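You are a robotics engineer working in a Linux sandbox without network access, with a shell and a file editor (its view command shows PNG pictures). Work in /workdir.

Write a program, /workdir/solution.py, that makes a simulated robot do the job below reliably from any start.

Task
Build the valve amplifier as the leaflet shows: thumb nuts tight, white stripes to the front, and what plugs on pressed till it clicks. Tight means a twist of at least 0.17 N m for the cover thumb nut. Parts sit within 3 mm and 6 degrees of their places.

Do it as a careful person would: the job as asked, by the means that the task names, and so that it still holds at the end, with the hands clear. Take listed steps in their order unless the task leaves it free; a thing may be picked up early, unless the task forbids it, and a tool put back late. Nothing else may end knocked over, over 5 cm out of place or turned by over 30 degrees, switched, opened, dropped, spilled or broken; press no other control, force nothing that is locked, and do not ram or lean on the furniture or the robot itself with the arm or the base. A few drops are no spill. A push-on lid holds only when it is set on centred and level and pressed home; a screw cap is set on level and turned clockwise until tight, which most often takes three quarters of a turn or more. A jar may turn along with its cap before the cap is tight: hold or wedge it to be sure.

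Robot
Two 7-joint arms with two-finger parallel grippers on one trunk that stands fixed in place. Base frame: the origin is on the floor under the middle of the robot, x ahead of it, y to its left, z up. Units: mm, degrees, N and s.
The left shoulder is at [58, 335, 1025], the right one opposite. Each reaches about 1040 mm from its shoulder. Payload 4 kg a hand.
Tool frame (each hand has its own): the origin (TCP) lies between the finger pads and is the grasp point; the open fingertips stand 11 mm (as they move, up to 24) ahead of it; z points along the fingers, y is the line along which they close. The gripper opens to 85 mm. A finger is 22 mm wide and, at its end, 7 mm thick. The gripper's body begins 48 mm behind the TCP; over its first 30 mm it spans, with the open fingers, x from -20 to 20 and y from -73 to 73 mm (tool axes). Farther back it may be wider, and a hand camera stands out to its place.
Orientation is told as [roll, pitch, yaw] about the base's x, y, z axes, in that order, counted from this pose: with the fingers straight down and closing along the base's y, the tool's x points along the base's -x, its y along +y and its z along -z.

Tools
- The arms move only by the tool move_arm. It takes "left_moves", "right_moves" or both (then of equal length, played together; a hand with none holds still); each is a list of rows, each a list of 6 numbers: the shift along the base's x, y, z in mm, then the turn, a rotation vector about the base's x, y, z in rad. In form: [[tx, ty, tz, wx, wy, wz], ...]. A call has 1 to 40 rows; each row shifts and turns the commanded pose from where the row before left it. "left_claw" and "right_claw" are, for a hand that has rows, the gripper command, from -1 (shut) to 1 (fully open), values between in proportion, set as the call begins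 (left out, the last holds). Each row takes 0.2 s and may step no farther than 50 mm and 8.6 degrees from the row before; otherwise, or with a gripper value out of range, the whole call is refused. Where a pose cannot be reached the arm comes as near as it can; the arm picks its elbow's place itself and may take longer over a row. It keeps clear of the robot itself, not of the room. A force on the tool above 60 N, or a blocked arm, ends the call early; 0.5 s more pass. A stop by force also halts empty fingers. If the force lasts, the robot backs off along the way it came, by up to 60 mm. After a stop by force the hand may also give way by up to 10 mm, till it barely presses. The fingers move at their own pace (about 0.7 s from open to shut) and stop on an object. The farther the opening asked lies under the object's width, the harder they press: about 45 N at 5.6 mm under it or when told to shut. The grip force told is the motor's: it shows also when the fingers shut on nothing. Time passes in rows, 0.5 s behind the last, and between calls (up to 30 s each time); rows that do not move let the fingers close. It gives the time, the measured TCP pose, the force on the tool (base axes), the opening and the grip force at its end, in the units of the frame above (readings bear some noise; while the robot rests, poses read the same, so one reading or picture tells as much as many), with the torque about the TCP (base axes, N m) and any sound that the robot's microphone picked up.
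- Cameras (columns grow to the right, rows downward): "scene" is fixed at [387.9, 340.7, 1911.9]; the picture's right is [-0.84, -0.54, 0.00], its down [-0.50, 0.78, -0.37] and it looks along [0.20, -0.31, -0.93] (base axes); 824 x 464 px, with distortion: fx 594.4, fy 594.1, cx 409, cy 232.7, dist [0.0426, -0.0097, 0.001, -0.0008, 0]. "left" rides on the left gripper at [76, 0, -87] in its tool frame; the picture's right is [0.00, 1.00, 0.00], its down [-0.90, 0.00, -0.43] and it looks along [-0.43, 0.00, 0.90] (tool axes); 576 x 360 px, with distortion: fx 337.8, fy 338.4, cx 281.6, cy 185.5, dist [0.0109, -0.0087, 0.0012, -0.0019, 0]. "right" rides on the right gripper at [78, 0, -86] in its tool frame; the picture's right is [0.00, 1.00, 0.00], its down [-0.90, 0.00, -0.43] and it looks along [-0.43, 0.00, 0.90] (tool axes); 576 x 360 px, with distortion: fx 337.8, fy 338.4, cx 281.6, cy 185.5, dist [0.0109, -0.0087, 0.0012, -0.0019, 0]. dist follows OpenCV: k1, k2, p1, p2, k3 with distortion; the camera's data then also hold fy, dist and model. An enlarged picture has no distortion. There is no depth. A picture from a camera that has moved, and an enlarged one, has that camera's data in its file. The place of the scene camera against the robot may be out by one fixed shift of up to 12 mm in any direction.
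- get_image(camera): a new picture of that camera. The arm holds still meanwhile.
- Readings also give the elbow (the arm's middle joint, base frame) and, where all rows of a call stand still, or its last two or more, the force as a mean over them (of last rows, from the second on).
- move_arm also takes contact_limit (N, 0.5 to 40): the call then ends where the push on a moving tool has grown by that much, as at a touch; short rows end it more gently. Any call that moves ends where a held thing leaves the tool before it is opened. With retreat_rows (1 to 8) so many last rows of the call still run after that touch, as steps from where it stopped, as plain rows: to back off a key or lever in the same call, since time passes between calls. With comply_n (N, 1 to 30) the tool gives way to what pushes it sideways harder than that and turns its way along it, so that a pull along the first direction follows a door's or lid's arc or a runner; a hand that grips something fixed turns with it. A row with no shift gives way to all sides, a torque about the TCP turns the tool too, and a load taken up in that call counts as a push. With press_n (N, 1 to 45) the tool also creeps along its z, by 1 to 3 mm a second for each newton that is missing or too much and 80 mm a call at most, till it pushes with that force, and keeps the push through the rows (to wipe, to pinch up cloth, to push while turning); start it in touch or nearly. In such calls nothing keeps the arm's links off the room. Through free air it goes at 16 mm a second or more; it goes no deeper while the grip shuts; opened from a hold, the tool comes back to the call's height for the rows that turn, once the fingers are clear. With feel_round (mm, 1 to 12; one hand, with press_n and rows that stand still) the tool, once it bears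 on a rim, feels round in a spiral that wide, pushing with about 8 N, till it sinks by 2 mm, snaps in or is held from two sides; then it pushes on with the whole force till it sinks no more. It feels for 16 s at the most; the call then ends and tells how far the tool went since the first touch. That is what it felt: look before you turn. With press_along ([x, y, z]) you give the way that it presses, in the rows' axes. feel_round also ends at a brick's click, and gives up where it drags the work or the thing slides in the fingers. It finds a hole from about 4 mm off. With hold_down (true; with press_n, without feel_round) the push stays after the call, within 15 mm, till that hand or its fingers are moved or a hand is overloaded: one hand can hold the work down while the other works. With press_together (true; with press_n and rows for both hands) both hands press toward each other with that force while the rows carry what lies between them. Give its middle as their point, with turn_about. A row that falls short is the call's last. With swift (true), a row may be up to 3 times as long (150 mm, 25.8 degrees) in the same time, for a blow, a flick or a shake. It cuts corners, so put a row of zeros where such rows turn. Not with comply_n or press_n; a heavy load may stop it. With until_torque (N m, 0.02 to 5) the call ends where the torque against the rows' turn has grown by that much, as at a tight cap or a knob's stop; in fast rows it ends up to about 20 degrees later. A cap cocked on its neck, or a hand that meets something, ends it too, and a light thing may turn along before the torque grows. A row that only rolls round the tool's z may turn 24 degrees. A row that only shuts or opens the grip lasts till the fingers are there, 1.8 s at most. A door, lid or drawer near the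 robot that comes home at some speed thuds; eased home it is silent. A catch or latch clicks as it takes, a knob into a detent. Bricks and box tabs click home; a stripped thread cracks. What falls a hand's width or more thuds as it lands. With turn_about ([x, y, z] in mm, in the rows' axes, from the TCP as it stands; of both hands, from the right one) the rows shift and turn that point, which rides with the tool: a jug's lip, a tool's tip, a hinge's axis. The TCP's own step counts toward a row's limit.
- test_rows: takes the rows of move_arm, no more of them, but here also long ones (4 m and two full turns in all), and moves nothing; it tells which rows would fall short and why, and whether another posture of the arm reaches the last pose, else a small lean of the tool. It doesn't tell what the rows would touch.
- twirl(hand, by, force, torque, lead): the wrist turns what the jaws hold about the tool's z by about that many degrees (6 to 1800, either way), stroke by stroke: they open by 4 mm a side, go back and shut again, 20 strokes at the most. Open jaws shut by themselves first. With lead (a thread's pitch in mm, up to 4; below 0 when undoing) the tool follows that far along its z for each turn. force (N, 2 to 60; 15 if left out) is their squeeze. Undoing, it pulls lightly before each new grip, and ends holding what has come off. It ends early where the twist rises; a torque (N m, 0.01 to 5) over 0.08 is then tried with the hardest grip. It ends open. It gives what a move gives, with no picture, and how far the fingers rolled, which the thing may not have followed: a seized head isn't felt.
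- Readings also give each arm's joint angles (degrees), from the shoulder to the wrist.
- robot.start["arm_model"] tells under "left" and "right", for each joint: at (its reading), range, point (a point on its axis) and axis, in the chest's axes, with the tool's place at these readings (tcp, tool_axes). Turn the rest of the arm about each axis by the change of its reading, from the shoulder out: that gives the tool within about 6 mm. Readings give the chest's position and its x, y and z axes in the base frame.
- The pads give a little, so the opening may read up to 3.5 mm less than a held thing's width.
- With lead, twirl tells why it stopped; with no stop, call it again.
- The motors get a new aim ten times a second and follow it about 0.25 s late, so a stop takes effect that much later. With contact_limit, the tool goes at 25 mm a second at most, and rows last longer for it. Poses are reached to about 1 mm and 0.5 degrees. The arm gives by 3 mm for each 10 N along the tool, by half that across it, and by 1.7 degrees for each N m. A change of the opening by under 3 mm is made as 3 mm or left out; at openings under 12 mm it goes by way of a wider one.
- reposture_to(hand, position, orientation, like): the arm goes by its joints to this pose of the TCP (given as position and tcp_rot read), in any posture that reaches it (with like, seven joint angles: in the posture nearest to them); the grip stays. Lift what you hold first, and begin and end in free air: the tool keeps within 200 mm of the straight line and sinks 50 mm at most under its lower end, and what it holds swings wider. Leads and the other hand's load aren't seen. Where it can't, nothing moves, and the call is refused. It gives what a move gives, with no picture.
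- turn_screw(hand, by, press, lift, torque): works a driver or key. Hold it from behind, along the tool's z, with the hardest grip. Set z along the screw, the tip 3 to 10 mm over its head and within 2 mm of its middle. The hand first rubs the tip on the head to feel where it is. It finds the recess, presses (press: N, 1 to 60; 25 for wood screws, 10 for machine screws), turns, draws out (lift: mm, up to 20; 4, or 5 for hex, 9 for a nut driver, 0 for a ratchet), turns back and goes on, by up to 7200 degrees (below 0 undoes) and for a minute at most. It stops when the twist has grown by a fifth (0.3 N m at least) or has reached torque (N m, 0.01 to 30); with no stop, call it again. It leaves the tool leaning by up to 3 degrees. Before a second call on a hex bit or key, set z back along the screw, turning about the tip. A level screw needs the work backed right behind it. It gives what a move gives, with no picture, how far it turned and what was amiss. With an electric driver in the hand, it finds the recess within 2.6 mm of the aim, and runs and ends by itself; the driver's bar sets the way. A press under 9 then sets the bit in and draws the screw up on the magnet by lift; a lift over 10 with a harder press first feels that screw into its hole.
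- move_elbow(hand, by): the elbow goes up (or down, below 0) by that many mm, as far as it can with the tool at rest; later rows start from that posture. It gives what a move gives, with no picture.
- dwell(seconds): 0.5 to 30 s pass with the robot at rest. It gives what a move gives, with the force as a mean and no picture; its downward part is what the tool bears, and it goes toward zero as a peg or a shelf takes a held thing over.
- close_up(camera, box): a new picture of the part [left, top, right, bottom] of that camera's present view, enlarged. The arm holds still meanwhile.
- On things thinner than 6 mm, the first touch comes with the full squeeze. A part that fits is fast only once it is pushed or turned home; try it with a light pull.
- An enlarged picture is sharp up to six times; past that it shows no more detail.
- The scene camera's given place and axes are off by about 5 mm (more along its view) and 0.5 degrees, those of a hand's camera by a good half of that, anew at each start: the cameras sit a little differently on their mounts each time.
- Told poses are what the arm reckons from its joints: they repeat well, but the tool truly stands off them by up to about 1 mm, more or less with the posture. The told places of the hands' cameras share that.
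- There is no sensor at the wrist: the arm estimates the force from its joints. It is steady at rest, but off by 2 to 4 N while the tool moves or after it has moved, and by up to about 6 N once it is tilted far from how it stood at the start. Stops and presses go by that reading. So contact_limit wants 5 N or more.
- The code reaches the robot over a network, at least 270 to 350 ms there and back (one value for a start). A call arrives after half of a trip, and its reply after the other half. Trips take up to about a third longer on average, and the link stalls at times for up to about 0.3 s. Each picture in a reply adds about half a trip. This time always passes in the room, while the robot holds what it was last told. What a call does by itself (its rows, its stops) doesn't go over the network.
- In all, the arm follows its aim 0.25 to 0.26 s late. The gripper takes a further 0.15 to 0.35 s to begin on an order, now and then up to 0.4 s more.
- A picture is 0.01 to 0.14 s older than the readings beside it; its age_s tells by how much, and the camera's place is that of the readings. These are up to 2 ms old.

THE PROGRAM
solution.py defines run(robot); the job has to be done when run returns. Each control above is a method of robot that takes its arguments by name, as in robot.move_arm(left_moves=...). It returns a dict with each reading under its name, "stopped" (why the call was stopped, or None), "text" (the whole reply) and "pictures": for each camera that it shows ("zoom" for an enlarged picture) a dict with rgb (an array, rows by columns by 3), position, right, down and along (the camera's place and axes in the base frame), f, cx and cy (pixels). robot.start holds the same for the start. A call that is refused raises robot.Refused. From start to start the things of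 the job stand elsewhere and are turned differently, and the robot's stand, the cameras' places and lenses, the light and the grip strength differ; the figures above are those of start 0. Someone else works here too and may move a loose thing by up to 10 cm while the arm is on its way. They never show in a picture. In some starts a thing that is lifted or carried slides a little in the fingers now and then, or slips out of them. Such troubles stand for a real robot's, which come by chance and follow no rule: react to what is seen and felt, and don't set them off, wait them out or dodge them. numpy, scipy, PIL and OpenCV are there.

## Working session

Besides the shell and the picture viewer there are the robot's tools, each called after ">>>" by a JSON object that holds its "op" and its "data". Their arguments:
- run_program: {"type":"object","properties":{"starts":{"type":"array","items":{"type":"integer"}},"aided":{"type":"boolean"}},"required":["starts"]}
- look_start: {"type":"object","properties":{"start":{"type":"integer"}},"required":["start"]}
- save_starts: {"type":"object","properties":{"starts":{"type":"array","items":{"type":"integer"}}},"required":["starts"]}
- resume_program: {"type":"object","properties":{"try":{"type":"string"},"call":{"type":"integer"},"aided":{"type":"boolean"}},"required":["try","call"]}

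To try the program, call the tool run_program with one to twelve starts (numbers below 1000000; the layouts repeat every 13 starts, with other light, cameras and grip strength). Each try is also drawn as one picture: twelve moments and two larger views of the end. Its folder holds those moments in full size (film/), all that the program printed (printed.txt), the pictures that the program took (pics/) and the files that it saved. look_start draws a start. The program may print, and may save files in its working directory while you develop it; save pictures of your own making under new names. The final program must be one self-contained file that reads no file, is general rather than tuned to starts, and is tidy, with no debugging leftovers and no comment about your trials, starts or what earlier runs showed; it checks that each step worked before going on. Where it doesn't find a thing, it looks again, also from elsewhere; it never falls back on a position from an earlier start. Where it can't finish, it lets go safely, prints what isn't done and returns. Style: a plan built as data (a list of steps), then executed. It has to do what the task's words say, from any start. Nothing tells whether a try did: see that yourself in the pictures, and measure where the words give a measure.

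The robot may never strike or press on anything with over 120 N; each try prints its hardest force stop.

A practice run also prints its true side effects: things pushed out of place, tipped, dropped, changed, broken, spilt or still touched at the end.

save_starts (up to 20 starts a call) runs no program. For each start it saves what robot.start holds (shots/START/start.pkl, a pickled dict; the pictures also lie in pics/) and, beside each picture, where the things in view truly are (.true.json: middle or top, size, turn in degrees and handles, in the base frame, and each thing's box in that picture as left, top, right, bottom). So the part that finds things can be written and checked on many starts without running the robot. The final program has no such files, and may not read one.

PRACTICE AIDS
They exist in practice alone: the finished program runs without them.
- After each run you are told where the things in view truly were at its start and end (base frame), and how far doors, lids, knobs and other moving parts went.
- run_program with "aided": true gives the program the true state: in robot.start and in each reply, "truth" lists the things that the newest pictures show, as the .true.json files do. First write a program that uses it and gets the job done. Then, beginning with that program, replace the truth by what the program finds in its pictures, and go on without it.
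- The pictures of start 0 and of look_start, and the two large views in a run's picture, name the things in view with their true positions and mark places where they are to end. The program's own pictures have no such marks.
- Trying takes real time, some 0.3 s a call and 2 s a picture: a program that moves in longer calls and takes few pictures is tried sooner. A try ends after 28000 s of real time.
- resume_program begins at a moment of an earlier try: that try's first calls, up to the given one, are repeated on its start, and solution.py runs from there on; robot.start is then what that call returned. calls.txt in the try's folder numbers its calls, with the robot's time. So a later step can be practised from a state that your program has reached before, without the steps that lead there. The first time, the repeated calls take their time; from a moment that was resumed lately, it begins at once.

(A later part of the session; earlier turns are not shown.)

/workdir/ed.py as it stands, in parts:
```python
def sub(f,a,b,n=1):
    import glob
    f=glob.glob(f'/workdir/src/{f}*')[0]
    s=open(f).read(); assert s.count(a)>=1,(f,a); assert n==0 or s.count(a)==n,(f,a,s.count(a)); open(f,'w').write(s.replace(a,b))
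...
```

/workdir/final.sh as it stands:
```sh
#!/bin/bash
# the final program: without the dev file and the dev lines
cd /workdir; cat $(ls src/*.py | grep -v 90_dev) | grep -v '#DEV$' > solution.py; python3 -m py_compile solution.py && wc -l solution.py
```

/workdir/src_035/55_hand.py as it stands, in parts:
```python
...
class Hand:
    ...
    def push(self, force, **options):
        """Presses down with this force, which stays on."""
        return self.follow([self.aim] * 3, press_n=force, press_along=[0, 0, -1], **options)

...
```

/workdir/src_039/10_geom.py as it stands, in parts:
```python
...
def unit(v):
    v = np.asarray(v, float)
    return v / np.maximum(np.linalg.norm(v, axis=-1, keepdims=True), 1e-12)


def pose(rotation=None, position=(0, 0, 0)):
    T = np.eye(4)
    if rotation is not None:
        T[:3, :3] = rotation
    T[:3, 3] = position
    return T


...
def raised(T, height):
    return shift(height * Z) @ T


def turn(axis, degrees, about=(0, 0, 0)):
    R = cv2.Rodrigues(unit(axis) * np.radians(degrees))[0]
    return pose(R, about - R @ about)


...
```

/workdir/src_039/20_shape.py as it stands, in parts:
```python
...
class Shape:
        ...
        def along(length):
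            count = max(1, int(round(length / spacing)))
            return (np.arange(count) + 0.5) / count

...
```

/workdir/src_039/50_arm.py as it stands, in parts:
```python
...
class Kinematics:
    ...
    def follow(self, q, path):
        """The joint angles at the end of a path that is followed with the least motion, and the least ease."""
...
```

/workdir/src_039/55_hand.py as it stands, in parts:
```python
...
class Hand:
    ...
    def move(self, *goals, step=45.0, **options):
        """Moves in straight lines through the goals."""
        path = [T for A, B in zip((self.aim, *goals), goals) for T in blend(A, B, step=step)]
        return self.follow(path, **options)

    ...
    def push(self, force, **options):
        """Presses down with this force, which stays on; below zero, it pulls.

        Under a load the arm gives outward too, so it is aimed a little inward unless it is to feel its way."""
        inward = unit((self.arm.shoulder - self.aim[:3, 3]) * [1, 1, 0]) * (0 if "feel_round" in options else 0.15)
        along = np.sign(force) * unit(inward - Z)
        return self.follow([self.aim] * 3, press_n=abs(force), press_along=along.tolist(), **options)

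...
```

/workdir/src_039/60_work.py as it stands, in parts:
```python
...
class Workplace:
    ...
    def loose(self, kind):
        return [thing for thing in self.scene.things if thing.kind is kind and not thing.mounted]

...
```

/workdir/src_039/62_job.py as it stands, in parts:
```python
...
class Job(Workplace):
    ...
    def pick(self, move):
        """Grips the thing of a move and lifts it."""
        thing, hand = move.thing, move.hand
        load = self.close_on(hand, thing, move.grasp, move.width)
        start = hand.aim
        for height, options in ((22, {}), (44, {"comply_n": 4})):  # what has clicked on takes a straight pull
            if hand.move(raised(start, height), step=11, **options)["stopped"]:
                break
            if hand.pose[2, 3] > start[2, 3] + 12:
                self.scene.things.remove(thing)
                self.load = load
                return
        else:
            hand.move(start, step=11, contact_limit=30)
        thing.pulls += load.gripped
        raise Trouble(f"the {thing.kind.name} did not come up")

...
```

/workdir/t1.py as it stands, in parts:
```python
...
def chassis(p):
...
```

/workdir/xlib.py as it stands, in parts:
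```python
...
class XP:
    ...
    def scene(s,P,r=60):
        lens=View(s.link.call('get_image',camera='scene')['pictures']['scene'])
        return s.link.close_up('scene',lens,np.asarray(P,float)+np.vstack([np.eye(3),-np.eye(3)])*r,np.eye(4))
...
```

```bash
cd /workdir && cat > e1.py <<'EOF'
from ed import *
sub('55', '''"""Presses down with this force, which stays on; below zero, it pulls.''', '''"""Presses down with this force, which stays on.''')
sub('55', '''        along = np.sign(force) * unit(inward - Z)
        return self.follow([self.aim] * 3, press_n=abs(force), press_along=along.tolist(), **options)''',
'''        return self.follow([self.aim] * 3, press_n=force, press_along=unit(inward - Z).tolist(), **options)''')
sub('62', '''        """Grips the thing of a move and lifts it."""''', '''        """Grips the thing of a move and lifts it. What has clicked onto the chassis is rocked loose."""''')
sub('62', '''        start = hand.aim
        for height, options in ((22, {}), (44, {"comply_n": 4})):  # what has clicked on takes a straight pull
            if hand.move(raised(start, height), step=11, **options)["stopped"]:
                break
''', '''        start, pivot = hand.aim, np.cross(hand.aim[:3, 1], Z)
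        on_chassis = thing.upright and thing.pose[2, 3] > self.scene.chassis.pose[2, 3]
        for angles in [(), (4, -4), (7, -7)] if on_chassis else [()]:
            sways = [raised(turn(pivot, angle, thing.pose[:3, 3]) @ start, 14) for angle in angles]
            if hand.move(*sways, raised(start, 22), step=11)["stopped"]:
                break
''')
sub('62', '''            hand.move(start, step=11, contact_limit=30)''', '''            hand.move(start, step=11)''')
EOF
python3 e1.py; grep -n "def pick" -A22 src/62_job.py; grep -n "def turn" -A8 src/10_geom.py; grep -n "^CHASSIS" -B3 -A25 src/30_parts.py | head -80
```

```text
119:    def pick(self, move):
120-        """Grips the thing of a move and lifts it. What has clicked onto the chassis is rocked loose."""
121-        thing, hand = move.thing, move.hand
122-        load = self.close_on(hand, thing, move.grasp, move.width)
123-        start, pivot = hand.aim, np.cross(hand.aim[:3, 1], Z)
124-        on_chassis = thing.upright and thing.pose[2, 3] > self.scene.chassis.pose[2, 3]
125-        for angles in [(), (4, -4), (7, -7)] if on_chassis else [()]:
126-            sways = [raised(turn(pivot, angle, thing.pose[:3, 3]) @ start, 14) for angle in angles]
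127-            if hand.move(*sways, raised(start, 22), step=11)["stopped"]:
128-                break
129-            if hand.pose[2, 3] > start[2, 3] + 12:
130-                self.scene.things.remove(thing)
131-                self.load = load
132-                return
133-        else:
134-            hand.move(start, step=11)
135-        thing.pulls += load.gripped
136-        raise Trouble(f"the {thing.kind.name} did not come up")
137-
138-    def line_up(self, place, goal):
139-        """Looks at the held thing and its place, and moves it to just over it. Gives how far it was off."""
140-        load, hand, thing = self.load, self.load.hand, self.load.thing
141-        thing.pose = hand.aim @ inverse(load.grasp)
41:def turn(axis, degrees, about=(0, 0, 0)):
42-    R = cv2.Rodrigues(unit(axis) * np.radians(degrees))[0]
43-    return pose(R, about - R @ about)
44-
45-
46-def twist(step, about):
47-    """The motion of a shift step[:3] and a rotation vector step[3:] about a point."""
48-    R = cv2.Rodrigues(np.asarray(step[3:], float))[0]
49-    return pose(R, about - R @ about + step[:3])
21-FUSE_HOLDER = (0, 62)
22-SHAFTS = [(-58, -72), (0, -72), (58, -72)]
23-
24:CHASSIS = Shape(
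25-    lathes=[(c, (16.5, 0, "china side", 16.5, 12, "china", 10.3, 12, "groove", 0, 12)) for c in SOCKETS]
26-    + [(FUSE_HOLDER, (8.6, 0, "black", 8.6, 22.5, "iron", 4.7, 22.5, "hole", 0, 22.5))]
27-    + [(c, (3, 43.5, "steel", 3, 60, "steel", 2, STUD_TOP, "steel", 0, STUD_TOP)) for c in STUDS]
28-    + [(c, (5.7, 0, "steel", 5.7, 2, "steel", 2.9, 2, "steel", 2.9, 15.5, "steel", 2, 16.5, "steel", 0, 16.5))
29-       for c in SHAFTS],
30-    boxes=[((-149.7, -104.7, -PLATE_HEIGHT), (149.7, 104.7, 0), "wall", "plate"),
31-           ((149.7, -106, -PLATE_HEIGHT), (162, 106, 0.3), "cheek", "cheek"),
32-           ((-162, -106, -PLATE_HEIGHT), (-149.7, 106, 0.3), "cheek", "cheek")]
33-    + [((x - 22.5, y - 22.5, 0), (x + 22.5, y + 22.5, 43.5), "iron", "iron") for x, y in STUDS],
34-    marks=[((x - 1, y - 15.7, 12), (x + 1, y - 11.7, 12.05), "mark") for x, y in SOCKETS])
35-
36-
37-def octal_base(paint):
38-    return 0, -12, paint, 4, -12, paint, 4, -9.5, "pins", 9.5, -9.5, "pins", 9.5, 0, paint, 15.3, 0, paint, 15.3, 20
39-
40-
41-def valve(paint, radius, height):
42-    dome = [value for angle in np.radians([0, 20, 40, 60, 78])
43-            for value in (radius * np.cos(angle), height - 13 + 13 * np.sin(angle), "mirror")]
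44-    profile = (*octal_base(paint), "glass", min(radius, 14), 20, "glass", radius, 30, "glass", *dome, 0, height)
45-    return Shape([((0, 0), profile)], marks=[((-2, -15.4, 1), (2, -15.3, 19.5), "stripe")])
46-
47-
48-RECTIFIER, POWER_VALVE, DRIVER = valve("black", 18.1, 91.3), valve("brown", 14.4, 77.3), valve("red", 13.4, 57.3)
49-CAPACITOR = Shape([((0, 0), (*octal_base("black"), "blue", 15, 20.2, "blue", 15, 58.3,
```

```bash
cd /workdir && awk -F'[][ ]' '$2>=345 && $2<=400' runs/039_start214/log.txt | grep -vE "review False|chassis 0" | cut -c1-190
```

```text
[346 v75 792s] witness 0.72 484 [-1.   0.8 -0. ]
[346 v75 792s] held 2 0.82 341 5.52 [[-0.4  0.2  0.6] [-0.2  0.4  0. ]] 0.83 344 5.53 [[-0.4  0.2  0.5] [-0.2  0.4  0. ]]
[346 v75 792s] line up [ 0.6  0.4 15.9] 0.4 0.77
[347 v75 796s]     mv l 2 {'limit': 9} at [756.8  36.7 901.6] err [-1.2 -1.  -0.1] 0.2 F [ 0.   2.4 -0.9] Mz 0.07 w 30.0 q [  40   70   79   47  -84   83 -128] 
[348 v75 799s]     mv l 9 {'limit': 7} at [757.5  37.2 886.9] err [-0.5 -0.5  2.7] 0.4 F [-0.7  2.   3.9] Mz 0.1 w 30.0 q [  41   70   78   49  -84   82 -127] 
[348 v75 799s] lowered 1.2
[349 v76 799s] stripe 130 0.41 -0.5 -0.0
[349 v76 799s] trued -0.2
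[350 v76 801s]   call move_arm {'press_n': 28, 'press_along': [-0.13642187045186022, 0.05825773114330822, -0.9889363528682975], 'comply_n': 3} None ['heard: snap'] [-0.4, 1.9, 19.7] 30.0 []
[350 v76 801s]     mv l 3 {'ess_n': 28, 'along': [-0.13642187045186022, 0.05825773114330822, -0.9889363528682975], 'ply_n': 3} at [757.1  37.4 885.6] err [-1.1  0.2 -1.2] 1.0 F [-0.4  1.9 19
[351 v76 802s]   call move_arm {'press_n': 6, 'press_along': [-0.13640191438642904, 0.05830444003047629, -0.9889363528682975]} None [] [-2.6, 1.6, 7.5] 30.0 []
[351 v76 802s]     mv l 3 {'ess_n': 6, 'along': [-0.13640191438642904, 0.05830444003047629, -0.9889363528682975]} at [757.3  37.2 885.6] err [ 0.2 -0.2  0. ] 0.7 F [-2.6  1.6  7.5] Mz 0.17 w
[352 v76 804s]     mv l 1 {'_claw': 0.08} at [757.3  37.3 885.5] err [ 0.   0.1 -0.1] 0.1 F [-1.3  1.9  0.6] Mz 0.15 w 46.3 q [  41   70   77   50  -83   81 -127] 
[353 v76 806s]     mv l 2 {} at [756.5  37.9 917.3] err [-0.8  0.7 -5.9] 0.7 F [ 0.4  2.6 -0.3] Mz -0.08 w 46.3 q [  39   68   77   45  -81   84 -130] 
[354 v76 807s]     mv l 1 {} at [756.8  37.2 922.2] err [-0.5  0.  -1. ] 0.3 F [ 0.5  2.3 -1.2] Mz -0.18 w 46.3 q [  40   68   78   46  -81   84 -129] 
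[355 v77 807s] stripe 148 0.35 -0.42 -0.0
[355 v77 807s] check capacitor True 0.96 226 [ 0.1 -0.2 -0.1] 0.2 -0.2
[355 v77 807s] PRINT done: put on capacitor 1
[355 v77 807s] == done; next: put on capacitor 2 cpu 236 real 2304
[355 v77 807s] plan capacitor [622.5 333.3 776.3] 91 left 36.0 margin 5.0 w 34 tilts 16 15 to [610.  399.8 767.2] 90 False
[356 v77 816s]     mv l 9 {'_claw': 0.08} at [633.  371.  883.4] err [-0.9  0.2 -0.8] 0.2 F [ 0.1  0.3 -0.5] Mz -0.04 w 46.3 q [ 16  65  75  65 -69 102 -57] 
[357 v78 816s] review True capacitor 88 [622.5 333.3 776.3] [0.  1.4 1.8] 0.76 159 3.6 3.7
[358 v78 818s]     mv l 1 {} at [634.2 371.9 883.2] err [ 0.4  0.5 -0.7] 0.4 F [-0.6  2.1  1.1] Mz 0.09 w 46.3 q [ 18  65  76  65 -68 100 -57] 
[359 v78 823s]     mv l 9 {'limit': 9} at [633.8 371.4 796.7] err [0.  0.  0.7] 0.3 F [0.  1.8 0.4] Mz 0.17 w 46.3 q [ 18  71  72  70 -71  93 -53] 
[360 v79 823s] at grasp 0.81 153 2.4 [-0.6 -0.2 -0.6 -1.7  0.5 -0.4] hand off [-0.7  0.3 -2.3]
[361 v79 825s]     mv l 1 {'limit': 9} at [633.6 371.5 794. ] err [ 0.  -0.1 -0.2] 0.1 F [0.1 2.1 1.1] Mz 0.17 w 46.3 q [ 18  71  72  70 -72  92 -53] 
[362 v79 827s]     mv l 1 {'_claw': -1.0} at [629.1 374.6 796.9] err [-4.5  3.   2.7] 0.9 F [-11.    4.    6.2] Mz -0.38 w 32.3 q [ 18  71  72  70 -71  93 -53] 
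[363 v79 828s]     mv l 2 {} at [632.4 371.3 815.6] err [-1.2 -0.3 -0.6] 0.2 F [-2.1  1.5 -1.2] Mz -0.08 w 30.0 q [ 18  70  73  70 -71  94 -54] 
[364 v79 831s]     mv l 7 {} at [612.1 459.7 819.7] err [-0.   0.1 -0.3] 0.2 F [ 0.   2.2 -1.6] Mz 0.13 w 29.5 q [  4  67  62  64 -61  94 -41] 
[365 v80 831s] held 1 0.16 32 0.07 [[ 0.4 -0.1  0.4] [-0.   0.7  0.9]] 0.24 51 -0.23 [[  0.3   0.2   8.7] [  0.  -15.   -0.2]]
[365 v80 831s] 
[365 v80 831s] PRINT   the capacitor is not between the fingers as it was
[367 v80 835s]     mv l 1 {} at [612.3 459.5 839.7] err [0.2 0.  0. ] 0.0 F [-2.1  1.3 -1.2] Mz 0.22 w 29.5 q [  5  66  64  62 -61  97 -42] 
[368 v80 841s]     mv l 18 {} at [ 578.6 -218.3  830.4] err [ 0.8  0.1 -1. ] 0.3 F [-1.3  1.  -0.4] Mz 0.14 w 29.5 q [  64   72   68   48  -74   75 -107] 
[369 v81 841s] held 1 0.14 28 -0.11 [[ 0.4 -0.3  0.5] [ 0.   0.7  0.6]] 0.24 52 -0.03 [[  0.5  -0.4   6.7] [ -0.1 -14.2   0.7]]
[369 v81 841s] 
[369 v81 841s] PRINT   the capacitor is not between the fingers as it was
[371 v81 846s]     mv l 1 {} at [ 577.7 -219.3  852.1] err [-0.6 -1.3  1. ] 0.1 F [-1.2  2.9 -1.6] Mz -0.03 w 29.5 q [  63   70   68   46  -72   76 -109] 
[372 v81 854s]     mv l 36 {} at [ 545.1 -252.1  831. ] err [ 0.7 -0.2 -0. ] 0.2 F [-0.3  1.9  0.2] Mz 0.04 w 29.5 q [ 67  67  47  44 -39  64 142] 
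[373 v82 854s] held 1 0.16 32 0.58 [[ 0.4 -0.3  0.4] [-0.   0.8  0.8]] 0.19 41 0.21 [[  0.4  -0.3   6.9] [ -0.1 -14.3   0.8]]
[373 v82 854s] 
[373 v82 854s] PRINT   the capacitor is not between the fingers as it was
[375 v82 859s]     mv l 1 {} at [ 545.4 -251.3  851. ] err [ 0.3  0.6 -0.2] 0.0 F [-1.9  1.4 -0.8] Mz -0.01 w 29.3 q [ 67  66  49  43 -40  67 141] 
[376 v82 860s]     mv l 1 {} at [ 544.6 -251.8  840. ] err [0.2 0.2 0.4] 0.0 F [-1.3  1.1 -0.8] Mz 0.0 w 29.3 q [ 68  67  48  44 -40  66 142] 
[377 v82 863s]   call move_arm {'contact_limit': 7} stopped in row 11 (left hand): the force on the tool changed by as much as was asked; the commanded pose now l [] [-1.8, 2.2, 0.6] 29.3 []
[377 v82 863s]     mv l 40 {'limit': 7} at [ 544.4 -252.   798.8] err [  0.   -0.  159.2] 0.1 F [-1.8  2.2  0.6] Mz 0.06 w 29.3 q [ 68  69  46  46 -40  61 142] 
[378 v82 864s]     mv l 1 {'_claw': 0.08} at [ 544.6 -251.8  798.7] err [ 0.2  0.2 -0.1] 0.0 F [-1.2  2.  -0.1] Mz 0.06 w 46.3 q [ 68  69  46  46 -40  61 142] 
[379 v82 866s]     mv l 3 {} at [ 544.6 -251.3  858.5] err [ 0.2  0.7 -0.3] 0.4 F [-0.7  1.2 -0.6] Mz -0.04 w 46.3 q [ 66  66  46  42 -37  68 140] 
[380 v82 870s]     mv l 16 {'_claw': 0.41} at [ 523.6 -211.9  993.2] err [0.5 0.5 0.1] 0.4 F [ 0.   1.4 -2.7] Mz -0.11 w 60.3 q [ 74  54  65  54 -52  74  35] 
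[381 v83 870s] searched [('capacitor', array([ 591., -257.,  778.]), 90)]
[381 v83 870s] plan capacitor [ 591.2 -257.4  778.4] 90 left 23.9 margin 9.0 w 31 tilts 60 30 to [653.3 190.4 778.1] 0 False
[382 v83 885s]     mv l 8 {'_claw': 0.11} at [ 579.9 -255.   823. ] err [-0.8 -0.4  0.1] 0.2 F [-0.8  2.2  0.2] Mz -0.15 w 47.6 q [ 96  87  79  78 -76  20 -10] 
[383 v84 885s] review True capacitor 89 [ 591.2 -257.4  778.4] [-1.   0.9 -0.1] 0.77 96 4.0 3.8
[384 v84 886s]     mv l 1 {} at [ 579.1 -254.5  823.1] err [-0.7 -0.7  0.4] 0.3 F [-0.5  1.9 -0.7] Mz -0.14 w 47.6 q [ 96  87  79  78 -75  21 -11] 
[385 v84 889s]     mv l 4 {'limit': 9} at [ 578.6 -254.2  786.1] err [-1.2 -0.4 -0.4] 0.3 F [0.1 2.4 0.8] Mz -0.45 w 47.6 q [ 95  90  77  77 -76  19 -13] 
[386 v85 889s] at grasp 0.74 121 3.6 [ 0.  -0.5 -0.6 -0.1 -0.4  0. ] hand off [ 0.3  0.3 -0.7]
[387 v85 892s]     mv l 1 {'_claw': -1.0} at [ 578.5 -254.6  786.8] err [-0.7 -0.1  0.4] 0.1 F [0.3 2.5 1. ] Mz -0.47 w 30.8 q [ 95  90  77  77 -76  19 -13] 
[388 v85 893s]     mv l 2 {} at [ 579.  -254.4  808.2] err [-0.2  0.1 -0.2] 0.1 F [-0.5  2.9 -2.2] Mz -0.53 w 30.8 q [ 96  88  78  78 -75  20 -12] 
[389 v85 897s]     mv l 16 {} at [653.3 182.4 868.4] err [-0.   0.6  0.5] 0.2 F [-1.3 -0.1 -2.3] Mz -0.05 w 30.8 q [ 46  70  64  48 -28  88  85] 
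[390 v86 897s] holder 0.56 65 [2.1 1.5 0. ]
[391 v87 897s] witness 0.7 16 [-1.5  1.6  0.9]
[391 v87 897s] held 2 0.59 160 2.41 [[-0.6 -0.   0.4] [ 0.1  0.5  0. ]] 0.56 153 2.44 [[-0.3 -0.1  0.2] [ 0.2  2.  -0. ]]
[391 v87 897s] line up [-1.7 -0.1 54.2] 0.6 1.77
[392 v87 902s]     mv l 5 {'limit': 9} at [654.4 182.9 829.1] err [-0.9 -0.5 -0.8] 0.3 F [-1.1 -1.1 -1.5] Mz 0.04 w 30.8 q [ 46  72  62  50 -28  84  84] 
[393 v88 902s] holder 0.57 20 [ 0.2 -1.1 -0. ]
[394 v89 902s] witness 0.0 0 [ 3.4 -5.3 -5.7]
[394 v89 902s] held 1 0.71 136 1.21 [[ 0.3 -0.  -0.2] [ 0.1  0.2  0. ]] 0.71 136 1.21 [[ 0.5 -0.  -0.3] [ 0.1  0.5  0. ]]
[394 v89 902s] line up [-0.6  1.1 15.7] 0.4 1.35
[395 v89 905s]     mv l 2 {'limit': 9} at [654.7 181.4 830.1] err [-0.7 -0.6  0.1] 0.2 F [-0.8  0.4 -2.7] Mz -0.04 w 30.8 q [ 46  72  63  50 -28  84  83] 
[396 v90 905s] holder 0.62 19 [ 0.2 -0.4 -0. ]
[397 v91 905s] witness 0.0 0 [ 3.4 -5.3 -5.7]
[397 v91 905s] held 1 0.72 134 1.17 [[ 0.3 -0.  -0.1] [ 0.1  0.3  0. ]] 0.72 135 1.19 [[ 0.4 -0.  -0.2] [ 0.1  0.5  0. ]]
[397 v91 905s] line up [-0.4  0.3 16. ] 0.3 0.6
[398 v91 907s]     mv l 2 {'limit': 9} at [655.2 180.4 830.1] err [-0.4 -0.8  0.1] 0.6 F [-1.2  0.4 -2.7] Mz -0.05 w 30.8 q [ 47  72  63  50 -28  84  83] 
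[399 v91 910s]   call move_arm {'contact_limit': 7} stopped in row 9 (left hand): the force on the tool changed by as much as was asked; the commanded pose now li [] [-1.8, 0.1, -1.3] 30.8 [
[399 v91 910s]     mv l 10 {'limit': 7} at [655.5 181.1 819.6] err [-0.1 -0.1  9.6] 0.4 F [-1.8  0.1 -1.3] Mz 0.02 w 30.8 q [ 47  73  62  51 -28  83  83] 
[399 v91 910s] lowered 5.6
[400 v91 912s]   call move_arm {'contact_limit': 7} stopped in row 4 (left hand): the force on the tool changed by as much as was asked; the commanded pose now li [] [-1.7, 0.0, -1.3] 30.8 [
[400 v91 912s]     mv l 5 {'limit': 7} at [655.5 181.1 819.6] err [-0.1 -0.1  9.6] 0.4 F [-1.7  0.  -1.3] Mz 0.03 w 30.8 q [ 47  73  62  51 -28  83  83] 
[400 v91 912s] lowered 5.6
```

```bash
cd /workdir && ./final.sh && grep -nE "os\.environ|log\(|DEV|traceback|CFG|pickle|open\(|truth" solution.py; python3 -m pyflakes solution.py 2>&1 | head; sed -n 1,420p solution.py
```

```text
2737 solution.py
883:    r, g, b = np.log(np.maximum(rgb, 0) + 25).T
893:            np.maximum(row, -np.log(look[3:]).sum() - 3.5 * np.log1p(misfit / 4) - min(rank, 1), out=row)
python3.13: No module named pyflakes
import contextlib
import functools
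import heapq
import itertools
import re
from dataclasses import dataclass

import cv2
import numpy as np
from scipy import ndimage
from scipy.spatial.transform import Rotation

# ---------------------------------------------------------------------------
# Poses: 4 x 4 matrices, in mm and degrees
# ---------------------------------------------------------------------------

X, Y, Z = np.eye(3)


def unit(v):
    v = np.asarray(v, float)
    return v / np.maximum(np.linalg.norm(v, axis=-1, keepdims=True), 1e-12)


def pose(rotation=None, position=(0, 0, 0)):
    T = np.eye(4)
    if rotation is not None:
        T[:3, :3] = rotation
    T[:3, 3] = position
    return T


def shift(*offset):
    return pose(None, offset[0] if len(offset) == 1 else offset)


def raised(T, height):
    return shift(height * Z) @ T


def turn(axis, degrees, about=(0, 0, 0)):
    R = cv2.Rodrigues(unit(axis) * np.radians(degrees))[0]
    return pose(R, about - R @ about)


def twist(step, about):
    """The motion of a shift step[:3] and a rotation vector step[3:] about a point."""
    R = cv2.Rodrigues(np.asarray(step[3:], float))[0]
    return pose(R, about - R @ about + step[:3])


def inverse(T):
    return np.linalg.inv(T)


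def apply(T, points):
    return np.asarray(points, float) @ T[:3, :3].T + T[:3, 3]


def carried(poses, points):
    """These points of a frame, at each of its poses."""
    poses = np.asarray(poses, np.float32)
    return points.astype(np.float32) @ poses[:, :3, :3].swapaxes(1, 2) + poses[:, None, :3, 3]


def rotvec(R):
    return Rotation.from_matrix(R).as_rotvec()


def motion(A, B, about):
    """The shift of a point and the rotation vector that take pose A to pose B."""
    moved = B @ inverse(A)
    return np.r_[apply(moved, about) - about, rotvec(moved[:3, :3])]


def angle_between(A, B):
    return np.degrees(np.linalg.norm(rotvec(A[:3, :3] @ B[:3, :3].T)))


def distance(A, B):
    return np.linalg.norm(A[:3, 3] - B[:3, 3])


def wrap(degrees, period=360):
    return (degrees + period / 2) % period - period / 2


def heading(v):
    return np.degrees(np.arctan2(v[1], v[0]))


def direction(bearing, slant):
    """The unit vector that leans from the upright by the slant, toward this bearing."""
    return (turn(Z, bearing) @ turn(Y, slant))[:3, 2]


def lean(T):
    """How far the z axis of a pose is off the upright."""
    return np.degrees(np.arccos(np.clip(T[2, 2], -1, 1)))


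# ---------------------------------------------------------------------------
# Shapes: turned profiles, boxes and painted marks
# ---------------------------------------------------------------------------

# How each material may look, the commonest look first (then in shade or in glare): its colour in an
# evenly exposed picture, and how much its brightness and its two hues vary.
LOOKS = {
    "mat": [(168, 143, 103, .13, .025, .03), (110, 92, 66, .22, .03, .035), (56, 46, 33, .3, .04, .05)],
    "table": [(165, 94, 60, .16, .05, .04), (190, 133, 99, .13, .07, .04), (100, 56, 38, .3, .07, .05)],
    "plate": [(218, 207, 156, .1, .025, .045), (170, 153, 102, .2, .03, .04)],
    "wall": [(159, 147, 97, .23, .03, .045)],
    "cheek": [(115, 80, 54, .25, .05, .045)],
    "china": [(238, 238, 225, .1, .03, .035)],
    "china side": [(186, 178, 149, .16, .035, .065)],
    "hole": [(24, 23, 17, .47, .14, .14)],
    "groove": [(85, 80, 72, .35, .035, .035), (168, 168, 157, .22, .03, .03)],
    "mark": [(205, 110, 100, .2, .15, .05)],
    "iron": [(76, 69, 59, .27, .05, .09), (154, 63, 15, .2, .1, .12)],
    "steel": [(172, 167, 146, .25, .045, .09)],
    "green top": [(76, 106, 91, .13, .065, .03), (130, 155, 140, .22, .05, .03)],
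    "green": [(46, 64, 52, .22, .1, .04)],
    "brass": [(174, 139, 57, .17, .04, .07), (230, 220, 170, .12, .04, .12)],
    "brass side": [(100, 67, 23, .22, .06, .12)],
    "orange": [(211, 131, 62, .18, .09, .1), (108, 41, 9, .25, .1, .1), (48, 12, 3, .25, .12, .08)],
    "black": [(44, 36, 26, .32, .06, .1), (56, 53, 50, .38, .04, .04)],
    "stripe": [(215, 212, 200, .2, .05, .06)],
    "blue": [(62, 102, 172, .23, .11, .1), (121, 134, 166, .27, .08, .1), (45, 68, 84, .2, .12, .1)],
    "lid": [(224, 227, 221, .13, .04, .05), (112, 106, 97, .25, .04, .04)],
    "red": [(142, 44, 29, .25, .16, .08)],
    "brown": [(78, 45, 24, .3, .07, .07)],
    "glass": [(100, 94, 82, .38, .04, .05), (95, 62, 42, .3, .15, .06), (45, 37, 24, .2, .05, .07)],
    "mirror": [(120, 122, 121, .42, .035, .035), (62, 50, 40, .32, .09, .08), (195, 190, 170, .1, .03, .04)],
    "wood top": [(228, 209, 157, .11, .03, .045)],
    "wood": [(139, 109, 68, .26, .04, .045)],
    "bore": [(85, 62, 32, .33, .05, .06)],
    "gloss": [(47, 44, 41, .15, .035, .03), (125, 105, 85, .4, .08, .1)],
    "pins": [(91, 83, 73, .45, .06, .06)],
    "finger": [(45, 44, 44, .5, .06, .06)],
    "rubber": [(30, 29, 29, .3, .06, .06)],
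    "pad": [(140, 135, 135, .3, .06, .06)],
}
MATERIAL = {name: index for index, name in enumerate(LOOKS)}
PALETTE = np.float32([looks[0][:3] for looks in LOOKS.values()])
MIRRORING = ("steel", "mirror", "glass", "finger", "lid", "gloss", "pins")
SHINY = np.array([name in MIRRORING or "brass" in name for name in LOOKS])  # lighter or darker than what is behind
DOUBT = np.float32([0.4 if name == "glass" else 1.5 if name in MIRRORING else 3.5 for name in LOOKS])  # from one pixel


class Shape:
    """A solid in its own frame, which can be traced by rays and gives its edges.

    lathes: ((x, y), profile); a profile is r, z, material, r, z, ... and runs upward on the outside.
    boxes: (low corner, high corner, side material, top material).
    marks: thin boxes of paint, as (low corner, high corner, material).
    """

    def __init__(self, lathes=(), boxes=(), marks=()):
        self.lathes, self.boxes, self.marks = list(lathes), list(boxes), list(marks)
        bands = [(*centre, *profile[i:i + 2], *profile[i + 3:i + 5], MATERIAL[profile[i + 2]])
                 for centre, profile in self.lathes for i in range(0, len(profile) - 2, 3)]
        self.bands = np.array(bands, float).reshape(-1, 7)
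        blocks = self.boxes + [(low, high, paint, paint) for low, high, paint in self.marks]
        self.blocks = np.array([(*low, *high, MATERIAL[side], MATERIAL[top])
                                for low, high, side, top in blocks], float).reshape(-1, 8)
        x, y, r0, z0, r1, z1, _ = self.bands.T
        r = np.maximum(r0, r1)
        self.low = np.vstack([np.c_[x - r, y - r, np.minimum(z0, z1)], self.blocks[:, :3]]).min(0)
        self.high = np.vstack([np.c_[x + r, y + r, np.maximum(z0, z1)], self.blocks[:, 3:6]]).max(0)
        self.middle = (self.low + self.high) / 2
        self.radius = np.linalg.norm(self.high - self.low) / 2
        lows, highs = self.blocks[:, :3], self.blocks[:, 3:6]
        self.bounds = np.vstack([np.c_[x, y, (z0 + z1) / 2, np.hypot(r, (z1 - z0) / 2)],  # a ball round each piece
                                 np.c_[(lows + highs) / 2, np.linalg.norm(highs - lows, axis=1) / 2]])
        self.drums = self._drums()
        self.round = not (len(self.blocks) or x.any() or y.any())

    def plain(self):
        """The same without its marks."""
        return Shape(self.lathes, self.boxes) if self.marks else self

    def _drums(self):
        """Upright cylinders (x, y, r, bottom, top) that enclose the turned parts."""
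        drums = []
        for x, y, r0, z0, r1, z1, _ in self.bands:
            if z1 > z0:
                r = max(r0, r1)
                if drums and drums[-1][:2] == [x, y] and abs(drums[-1][2] - r) < 1.5 and drums[-1][4] >= z0:
                    drums[-1][2], drums[-1][4] = max(drums[-1][2], r), z1
                else:
                    drums.append([x, y, r, z0, z1])
        return np.array(drums, float).reshape(-1, 5)

    def gap(self, points):
        """The distance from each point to the solid, below zero inside it."""
        p = points[:, None, :]
        x, y, r, bottom, top = self.drums.T
        outside = np.stack([np.hypot(p[..., 0] - x, p[..., 1] - y) - r,
                            np.maximum(bottom - p[..., 2], p[..., 2] - top)], -1)
        boxes = self.blocks[:len(self.boxes)]
        gaps = [np.linalg.norm(np.maximum(d, 0), axis=-1) + np.minimum(d.max(-1), 0)
                for d in (outside, np.maximum(boxes[:, :3] - p, p - boxes[:, 3:6]))]
        return np.hstack(gaps).min(1)

    @functools.lru_cache(maxsize=None)
    def skin(self, spacing):
        """Points spread over the surface, with their normals, materials and areas."""
        points, normals, materials, areas = [], [], [], []

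        def spread(length, least=1):
            count = max(least, int(round(length / spacing)))
            return (np.arange(count) + 0.5) / count

        for x, y, r0, z0, r1, z1, material in self.bands:
            length = np.hypot(r1 - r0, z1 - z0)
            steps = spread(length)
            for ring, s in enumerate(steps):
                r = r0 + s * (r1 - r0)
                a = 2 * np.pi * spread(2 * np.pi * r, 4) + 2.4 * ring
                points.append(np.c_[x + r * np.cos(a), y + r * np.sin(a), z0 + s * (z1 - z0) + 0 * a])
                normals.append(np.c_[(z1 - z0) * np.cos(a), (z1 - z0) * np.sin(a), r0 - r1 + 0 * a] / length)
                materials.append(np.full(len(a), material))
                areas.append(np.full(len(a), 2 * np.pi * r * length / len(a) / len(steps)))
        for block, axis, end in itertools.product(self.blocks[:len(self.boxes)], range(3), (0, 1)):
            size = block[3:6] - block[:3]
            grid = np.array(list(itertools.product(*(spread(size[k]) if k != axis else [end] for k in range(3)))))
            points.append(block[:3] + size * grid)
            normals.append(np.tile(np.eye(3)[axis] * (2 * end - 1), (len(grid), 1)))
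            materials.append(np.full(len(grid), block[7] if (axis, end) == (2, 1) else block[6]))
            areas.append(np.full(len(grid), size.prod() / size[axis] / len(grid)))
        points, normals = np.vstack(points), np.vstack(normals)
        bare = np.ones(len(points), bool) if not (self.boxes and self.lathes) else self.gap(points + normals) > -0.5
        return points[bare], normals[bare], np.concatenate(materials).astype(int)[bare], np.concatenate(areas)[bare]

    @functools.lru_cache(maxsize=None)
    def hull(self, spacing):
        """Points on the surface and along its edges, to test for collisions."""
        points = np.vstack([self.skin(spacing)[0], self.edges(self.middle, spacing)[0]])
        points = points[self.gap(points) > -1]
        return points[np.unique(np.round(points / (0.6 * spacing)), axis=0, return_index=True)[1]]

    def trace(self, eye, rays):
        """The distance along each ray to the surface (inf for a miss), and the material there."""
        to_middles = self.bounds[:, :3] - eye
        met = (rays @ to_middles.T) ** 2 > np.sum(to_middles ** 2, 1) - self.bounds[:, 3] ** 2
        ray, piece = np.nonzero(met[:, :len(self.bands)])
        box_ray, box = np.nonzero(met[:, len(self.bands):])
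        rays = np.where(np.abs(rays) < 1e-9, 1e-9, rays)
        with np.errstate(all="ignore"):
            (x, y, r0, z0, r1, z1, band_material), (dx, dy, dz) = self.bands[piece].T, rays[ray].T
            ox, oy, flat = eye[0] - x, eye[1] - y, z1 == z0
            slope = (r1 - r0) / np.where(flat, 1, z1 - z0)
            r_eye = r0 + slope * (eye[2] - z0)
            a, b = dx * dx + dy * dy - (slope * dz) ** 2, ox * dx + oy * dy - r_eye * slope * dz
            root = np.sqrt(b * b - a * (ox * ox + oy * oy - r_eye ** 2))
            t = np.where(flat, (z0 - eye[2]) / dz, (-b - np.sign(z1 - z0) * root) / a)
            r, z = np.hypot(ox + t * dx, oy + t * dy), eye[2] + t * dz
            t[~np.where(flat, (r - r0) * (r - r1) <= 0, (z - z0) * (z - z1) <= 0)] = np.inf
        blocks = self.blocks[box].T
        ends = (blocks[:6].reshape(2, 3, -1) - eye[:, None]) / rays[box_ray].T
        enter, leave = np.minimum(*ends), np.maximum(*ends)
        t_box = functools.reduce(np.maximum, enter)
        t_box[t_box > functools.reduce(np.minimum, leave)] = np.inf
        ray, t = np.concatenate([ray, box_ray]), np.concatenate([t, t_box])
        materials = np.concatenate([band_material, np.where(enter[2] == t_box, blocks[7], blocks[6])])
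        hits = np.flatnonzero((t > 0) & (t < np.inf))
        hits = hits[np.argsort(-t[hits])]  # the nearest is written last
        depth, material = np.full(len(rays), np.inf), np.full(len(rays), -1)
        depth[ray[hits]], material[ray[hits]] = t[hits], materials[hits]
        return depth, material

    def edges(self, eye, spacing):
        """Points on the creases and on the outline as seen from the eye, with their tangents."""
        points, tangents = [], []

        def along(length):
            count = max(1, int(round(length / spacing)))
            return (np.arange(count) + 0.5) / count

        for x, y, r in {(x, y, (r, z)) for x, y, r0, z0, r1, z1, _ in self.bands
                        for r, z in ((r0, z0), (r1, z1)) if r > 0}:
            r, z = r
            a = 2 * np.pi * along(max(2 * np.pi * r, 12 * spacing))
            points.append(np.c_[x + r * np.cos(a), y + r * np.sin(a), z + 0 * a])
            tangents.append(np.c_[-np.sin(a), np.cos(a), 0 * a])
        for x, y, r0, z0, r1, z1, _ in self.bands:
            if z1 - z0 < 1.5:
                continue
            s = along(np.hypot(r1 - r0, z1 - z0))
            r, z, slope = r0 + s * (r1 - r0), z0 + s * (z1 - z0), (r1 - r0) / (z1 - z0)
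            cosine = (r0 + slope * (eye[2] - z0)) / max(np.hypot(eye[0] - x, eye[1] - y), 1e-6)
            if abs(cosine) < 1:
                for a in np.arctan2(eye[1] - y, eye[0] - x) + np.array([-1, 1]) * np.arccos(cosine):
                    points.append(np.c_[x + r * np.cos(a), y + r * np.sin(a), z])
                    tangents.append(np.tile(unit([slope * np.cos(a), slope * np.sin(a), 1]), (len(s), 1)))
        for block in self.blocks:
            low, size = block[:3], block[3:6] - block[:3]
            for axis, corner in itertools.product(range(3), itertools.product((0, 1), repeat=2)):
                across = np.insert(np.array(corner, float), axis, 0)
                if size[axis] > 1 and not np.any((size < 1) & (across == 1)):
                    direction = np.eye(3)[axis]
                    points.append(low + size * (across + np.outer(along(size[axis]), direction)))
                    tangents.append(np.tile(direction, (len(points[-1]), 1)))
        return np.vstack(points), np.vstack(tangents)


@functools.lru_cache(maxsize=64)
def stacked(base, *parts):
    """One shape out of a base and further shapes, each given with its shift against the base."""
    lathes, boxes = list(base.lathes), list(base.boxes)
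    for shape, offset in parts:
        lathes += [(np.add(centre, offset[:2]), [value + offset[2] if i % 3 == 1 else value for i, value in enumerate(profile)])
                   for centre, profile in shape.lathes]
        boxes += [(np.add(low, offset), np.add(high, offset), *paints) for low, high, *paints in shape.boxes]
    return Shape(lathes, boxes, base.marks)


@dataclass(eq=False)
class Body:
    """A shape at a pose in the base frame."""
    shape: Shape
    pose: np.ndarray

    @property
    def middle(self):
        return apply(self.pose, self.shape.middle)

    def gap(self, points):
        return self.shape.gap(apply(inverse(self.pose), points))


def trace(bodies, eye, rays):
    """For each ray: the distance to the first body met, its material and its number (-1 for none)."""
    depth, material, owner = np.full(len(rays), np.inf), np.full(len(rays), -1), np.full(len(rays), -1)
    for number, body in enumerate(bodies):
        to_middle = body.middle - eye
        near = np.flatnonzero(to_middle @ to_middle - (rays @ to_middle) ** 2 < body.shape.radius ** 2)
        if len(near):
            t, m = body.shape.trace(apply(inverse(body.pose), eye), rays[near] @ body.pose[:3, :3])
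            closer = t < depth[near]
            depth[near[closer]], material[near[closer]], owner[near[closer]] = t[closer], m[closer], number
    return depth, material, owner


# ---------------------------------------------------------------------------
# The kit. Each part has its origin in the face that it sits on, z up and its stripe toward -y.
# The chassis has its origin in the middle of its plate, and its front toward -y.
# ---------------------------------------------------------------------------

TABLE_HEIGHT = 750.0  # about; the chassis tells it more closely
PLATE_HEIGHT = 50.0
MAT_THICKNESS = 11.0
MAT_DEPTH = 330.0
SOCKET_HEIGHT = 12.0
STUD_TOP = 61.0

FILTER_SOCKETS = [(-52, 62), (52, 62)]
RECTIFIER_SOCKETS = [(0, -12)]
POWER_SOCKETS = [(-122, -12), (-61, -12), (61, -12), (122, -12)]
DRIVER_SOCKETS = [(-122, -74), (122, -74)]
SOCKETS = FILTER_SOCKETS + RECTIFIER_SOCKETS + POWER_SOCKETS + DRIVER_SOCKETS
STUDS = [(-118, 62), (118, 62)]
FUSE_HOLDER = (0, 62)
SHAFTS = [(-58, -72), (0, -72), (58, -72)]

CHASSIS = Shape(
    lathes=[(c, (16.5, 0, "china side", 16.5, 12, "china", 10.3, 12, "groove", 0, 12)) for c in SOCKETS]
    + [(FUSE_HOLDER, (8.6, 0, "black", 8.6, 22.5, "iron", 4.7, 22.5, "hole", 0, 22.5))]
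    + [(c, (3, 43.5, "steel", 3, 60, "steel", 2, STUD_TOP, "steel", 0, STUD_TOP)) for c in STUDS]
    + [(c, (5.7, 0, "steel", 5.7, 2, "steel", 2.9, 2, "steel", 2.9, 15.5, "steel", 2, 16.5, "steel", 0, 16.5))
       for c in SHAFTS],
    boxes=[((-149.7, -104.7, -PLATE_HEIGHT), (149.7, 104.7, 0), "wall", "plate"),
           ((149.7, -106, -PLATE_HEIGHT), (162, 106, 0.3), "cheek", "cheek"),
           ((-162, -106, -PLATE_HEIGHT), (-149.7, 106, 0.3), "cheek", "cheek")]
    + [((x - 22.5, y - 22.5, 0), (x + 22.5, y + 22.5, 43.5), "iron", "iron") for x, y in STUDS],
    marks=[((x - 1, y - 15.7, 12), (x + 1, y - 11.7, 12.05), "mark") for x, y in SOCKETS])


def octal_base(paint):
    return 0, -12, paint, 4, -12, paint, 4, -9.5, "pins", 9.5, -9.5, "pins", 9.5, 0, paint, 15.3, 0, paint, 15.3, 20


def valve(paint, radius, height):
    dome = [value for angle in np.radians([0, 20, 40, 60, 78])
            for value in (radius * np.cos(angle), height - 13 + 13 * np.sin(angle), "mirror")]
    profile = (*octal_base(paint), "glass", min(radius, 14), 20, "glass", radius, 30, "glass", *dome, 0, height)
    return Shape([((0, 0), profile)], marks=[((-2, -15.4, 1), (2, -15.3, 19.5), "stripe")])


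RECTIFIER, POWER_VALVE, DRIVER = valve("black", 18.1, 91.3), valve("brown", 14.4, 77.3), valve("red", 13.4, 57.3)
CAPACITOR = Shape([((0, 0), (*octal_base("black"), "blue", 15, 20.2, "blue", 15, 58.3,
                             "blue", 13.1, 60.4, "blue", 11.4, 60.4, "lid", 0, 60.4))],
                  marks=[((-2, -15.4, 1), (2, -15.3, 57), "stripe")])
COVER = Shape([((0, 0), (4.5, 49.05, "hole", 0, 49.05))], [((-28.1, -28.1, 0), (28.1, 28.1, 49), "green", "green top")])
NUT = Shape([((0, 0), (0, 0, "hole", 3, 0, "brass", 7, 0, "brass side", 7, 5, "brass", 12.4, 5, "brass side",
                       12.4, 14, "brass", 3, 14, "hole", 0, 14))])
FUSE = Shape([((0, 0), (0, -20, "steel", 3.2, -20, "steel", 3.2, 0, "orange", 9, 0, "orange", 9, 13,
                        "orange", 8, 14, "orange", 0, 14))])
KNOB = Shape([((0, 0), (0, 0, "hole", 4, 0, "black", 13, 0, "black", 13, 17.8, "gloss", 12, 18.8, "gloss", 0, 18.8))],
             marks=[((-1.1, -13.1, 1.2), (1.1, -13, 17.8), "stripe"), ((-1.1, -12, 18.8), (1.1, -1.5, 18.85), "stripe")])
RING = Shape([((0, 0), (18, 0, "wood", 18, 15, "wood top", 11, 15, "bore", 11, 0, "mat", 0, 0))])
FUSE_STAND = Shape([((0, 0), (11.8, 0, "wood", 11.8, 21, "wood top", 4.5, 21, "hole", 0, 21))])


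@dataclass(eq=False)
class Kind:
    """A kind of thing: its shape, how it comes to rest, and how it goes onto the chassis."""
    name: str
    shape: Shape
    count: int
    radius: float = 0.0  # of the drum on which it lies on its side
    seats: tuple = ()  # its poses on the chassis
    entry: float = 0.0  # how high over its seat it stands if it misses
    gate: float = 0.0  # once it is lower than this, it has gone in
    home: float = 0.0  # how high over its seat it then comes to rest, till it is made fast
    period: int = 15  # the least turn after which it looks the same, as far as the planner cares
    stand: Shape = None  # what it needs in order to stand upright
    clicks: bool = True
```

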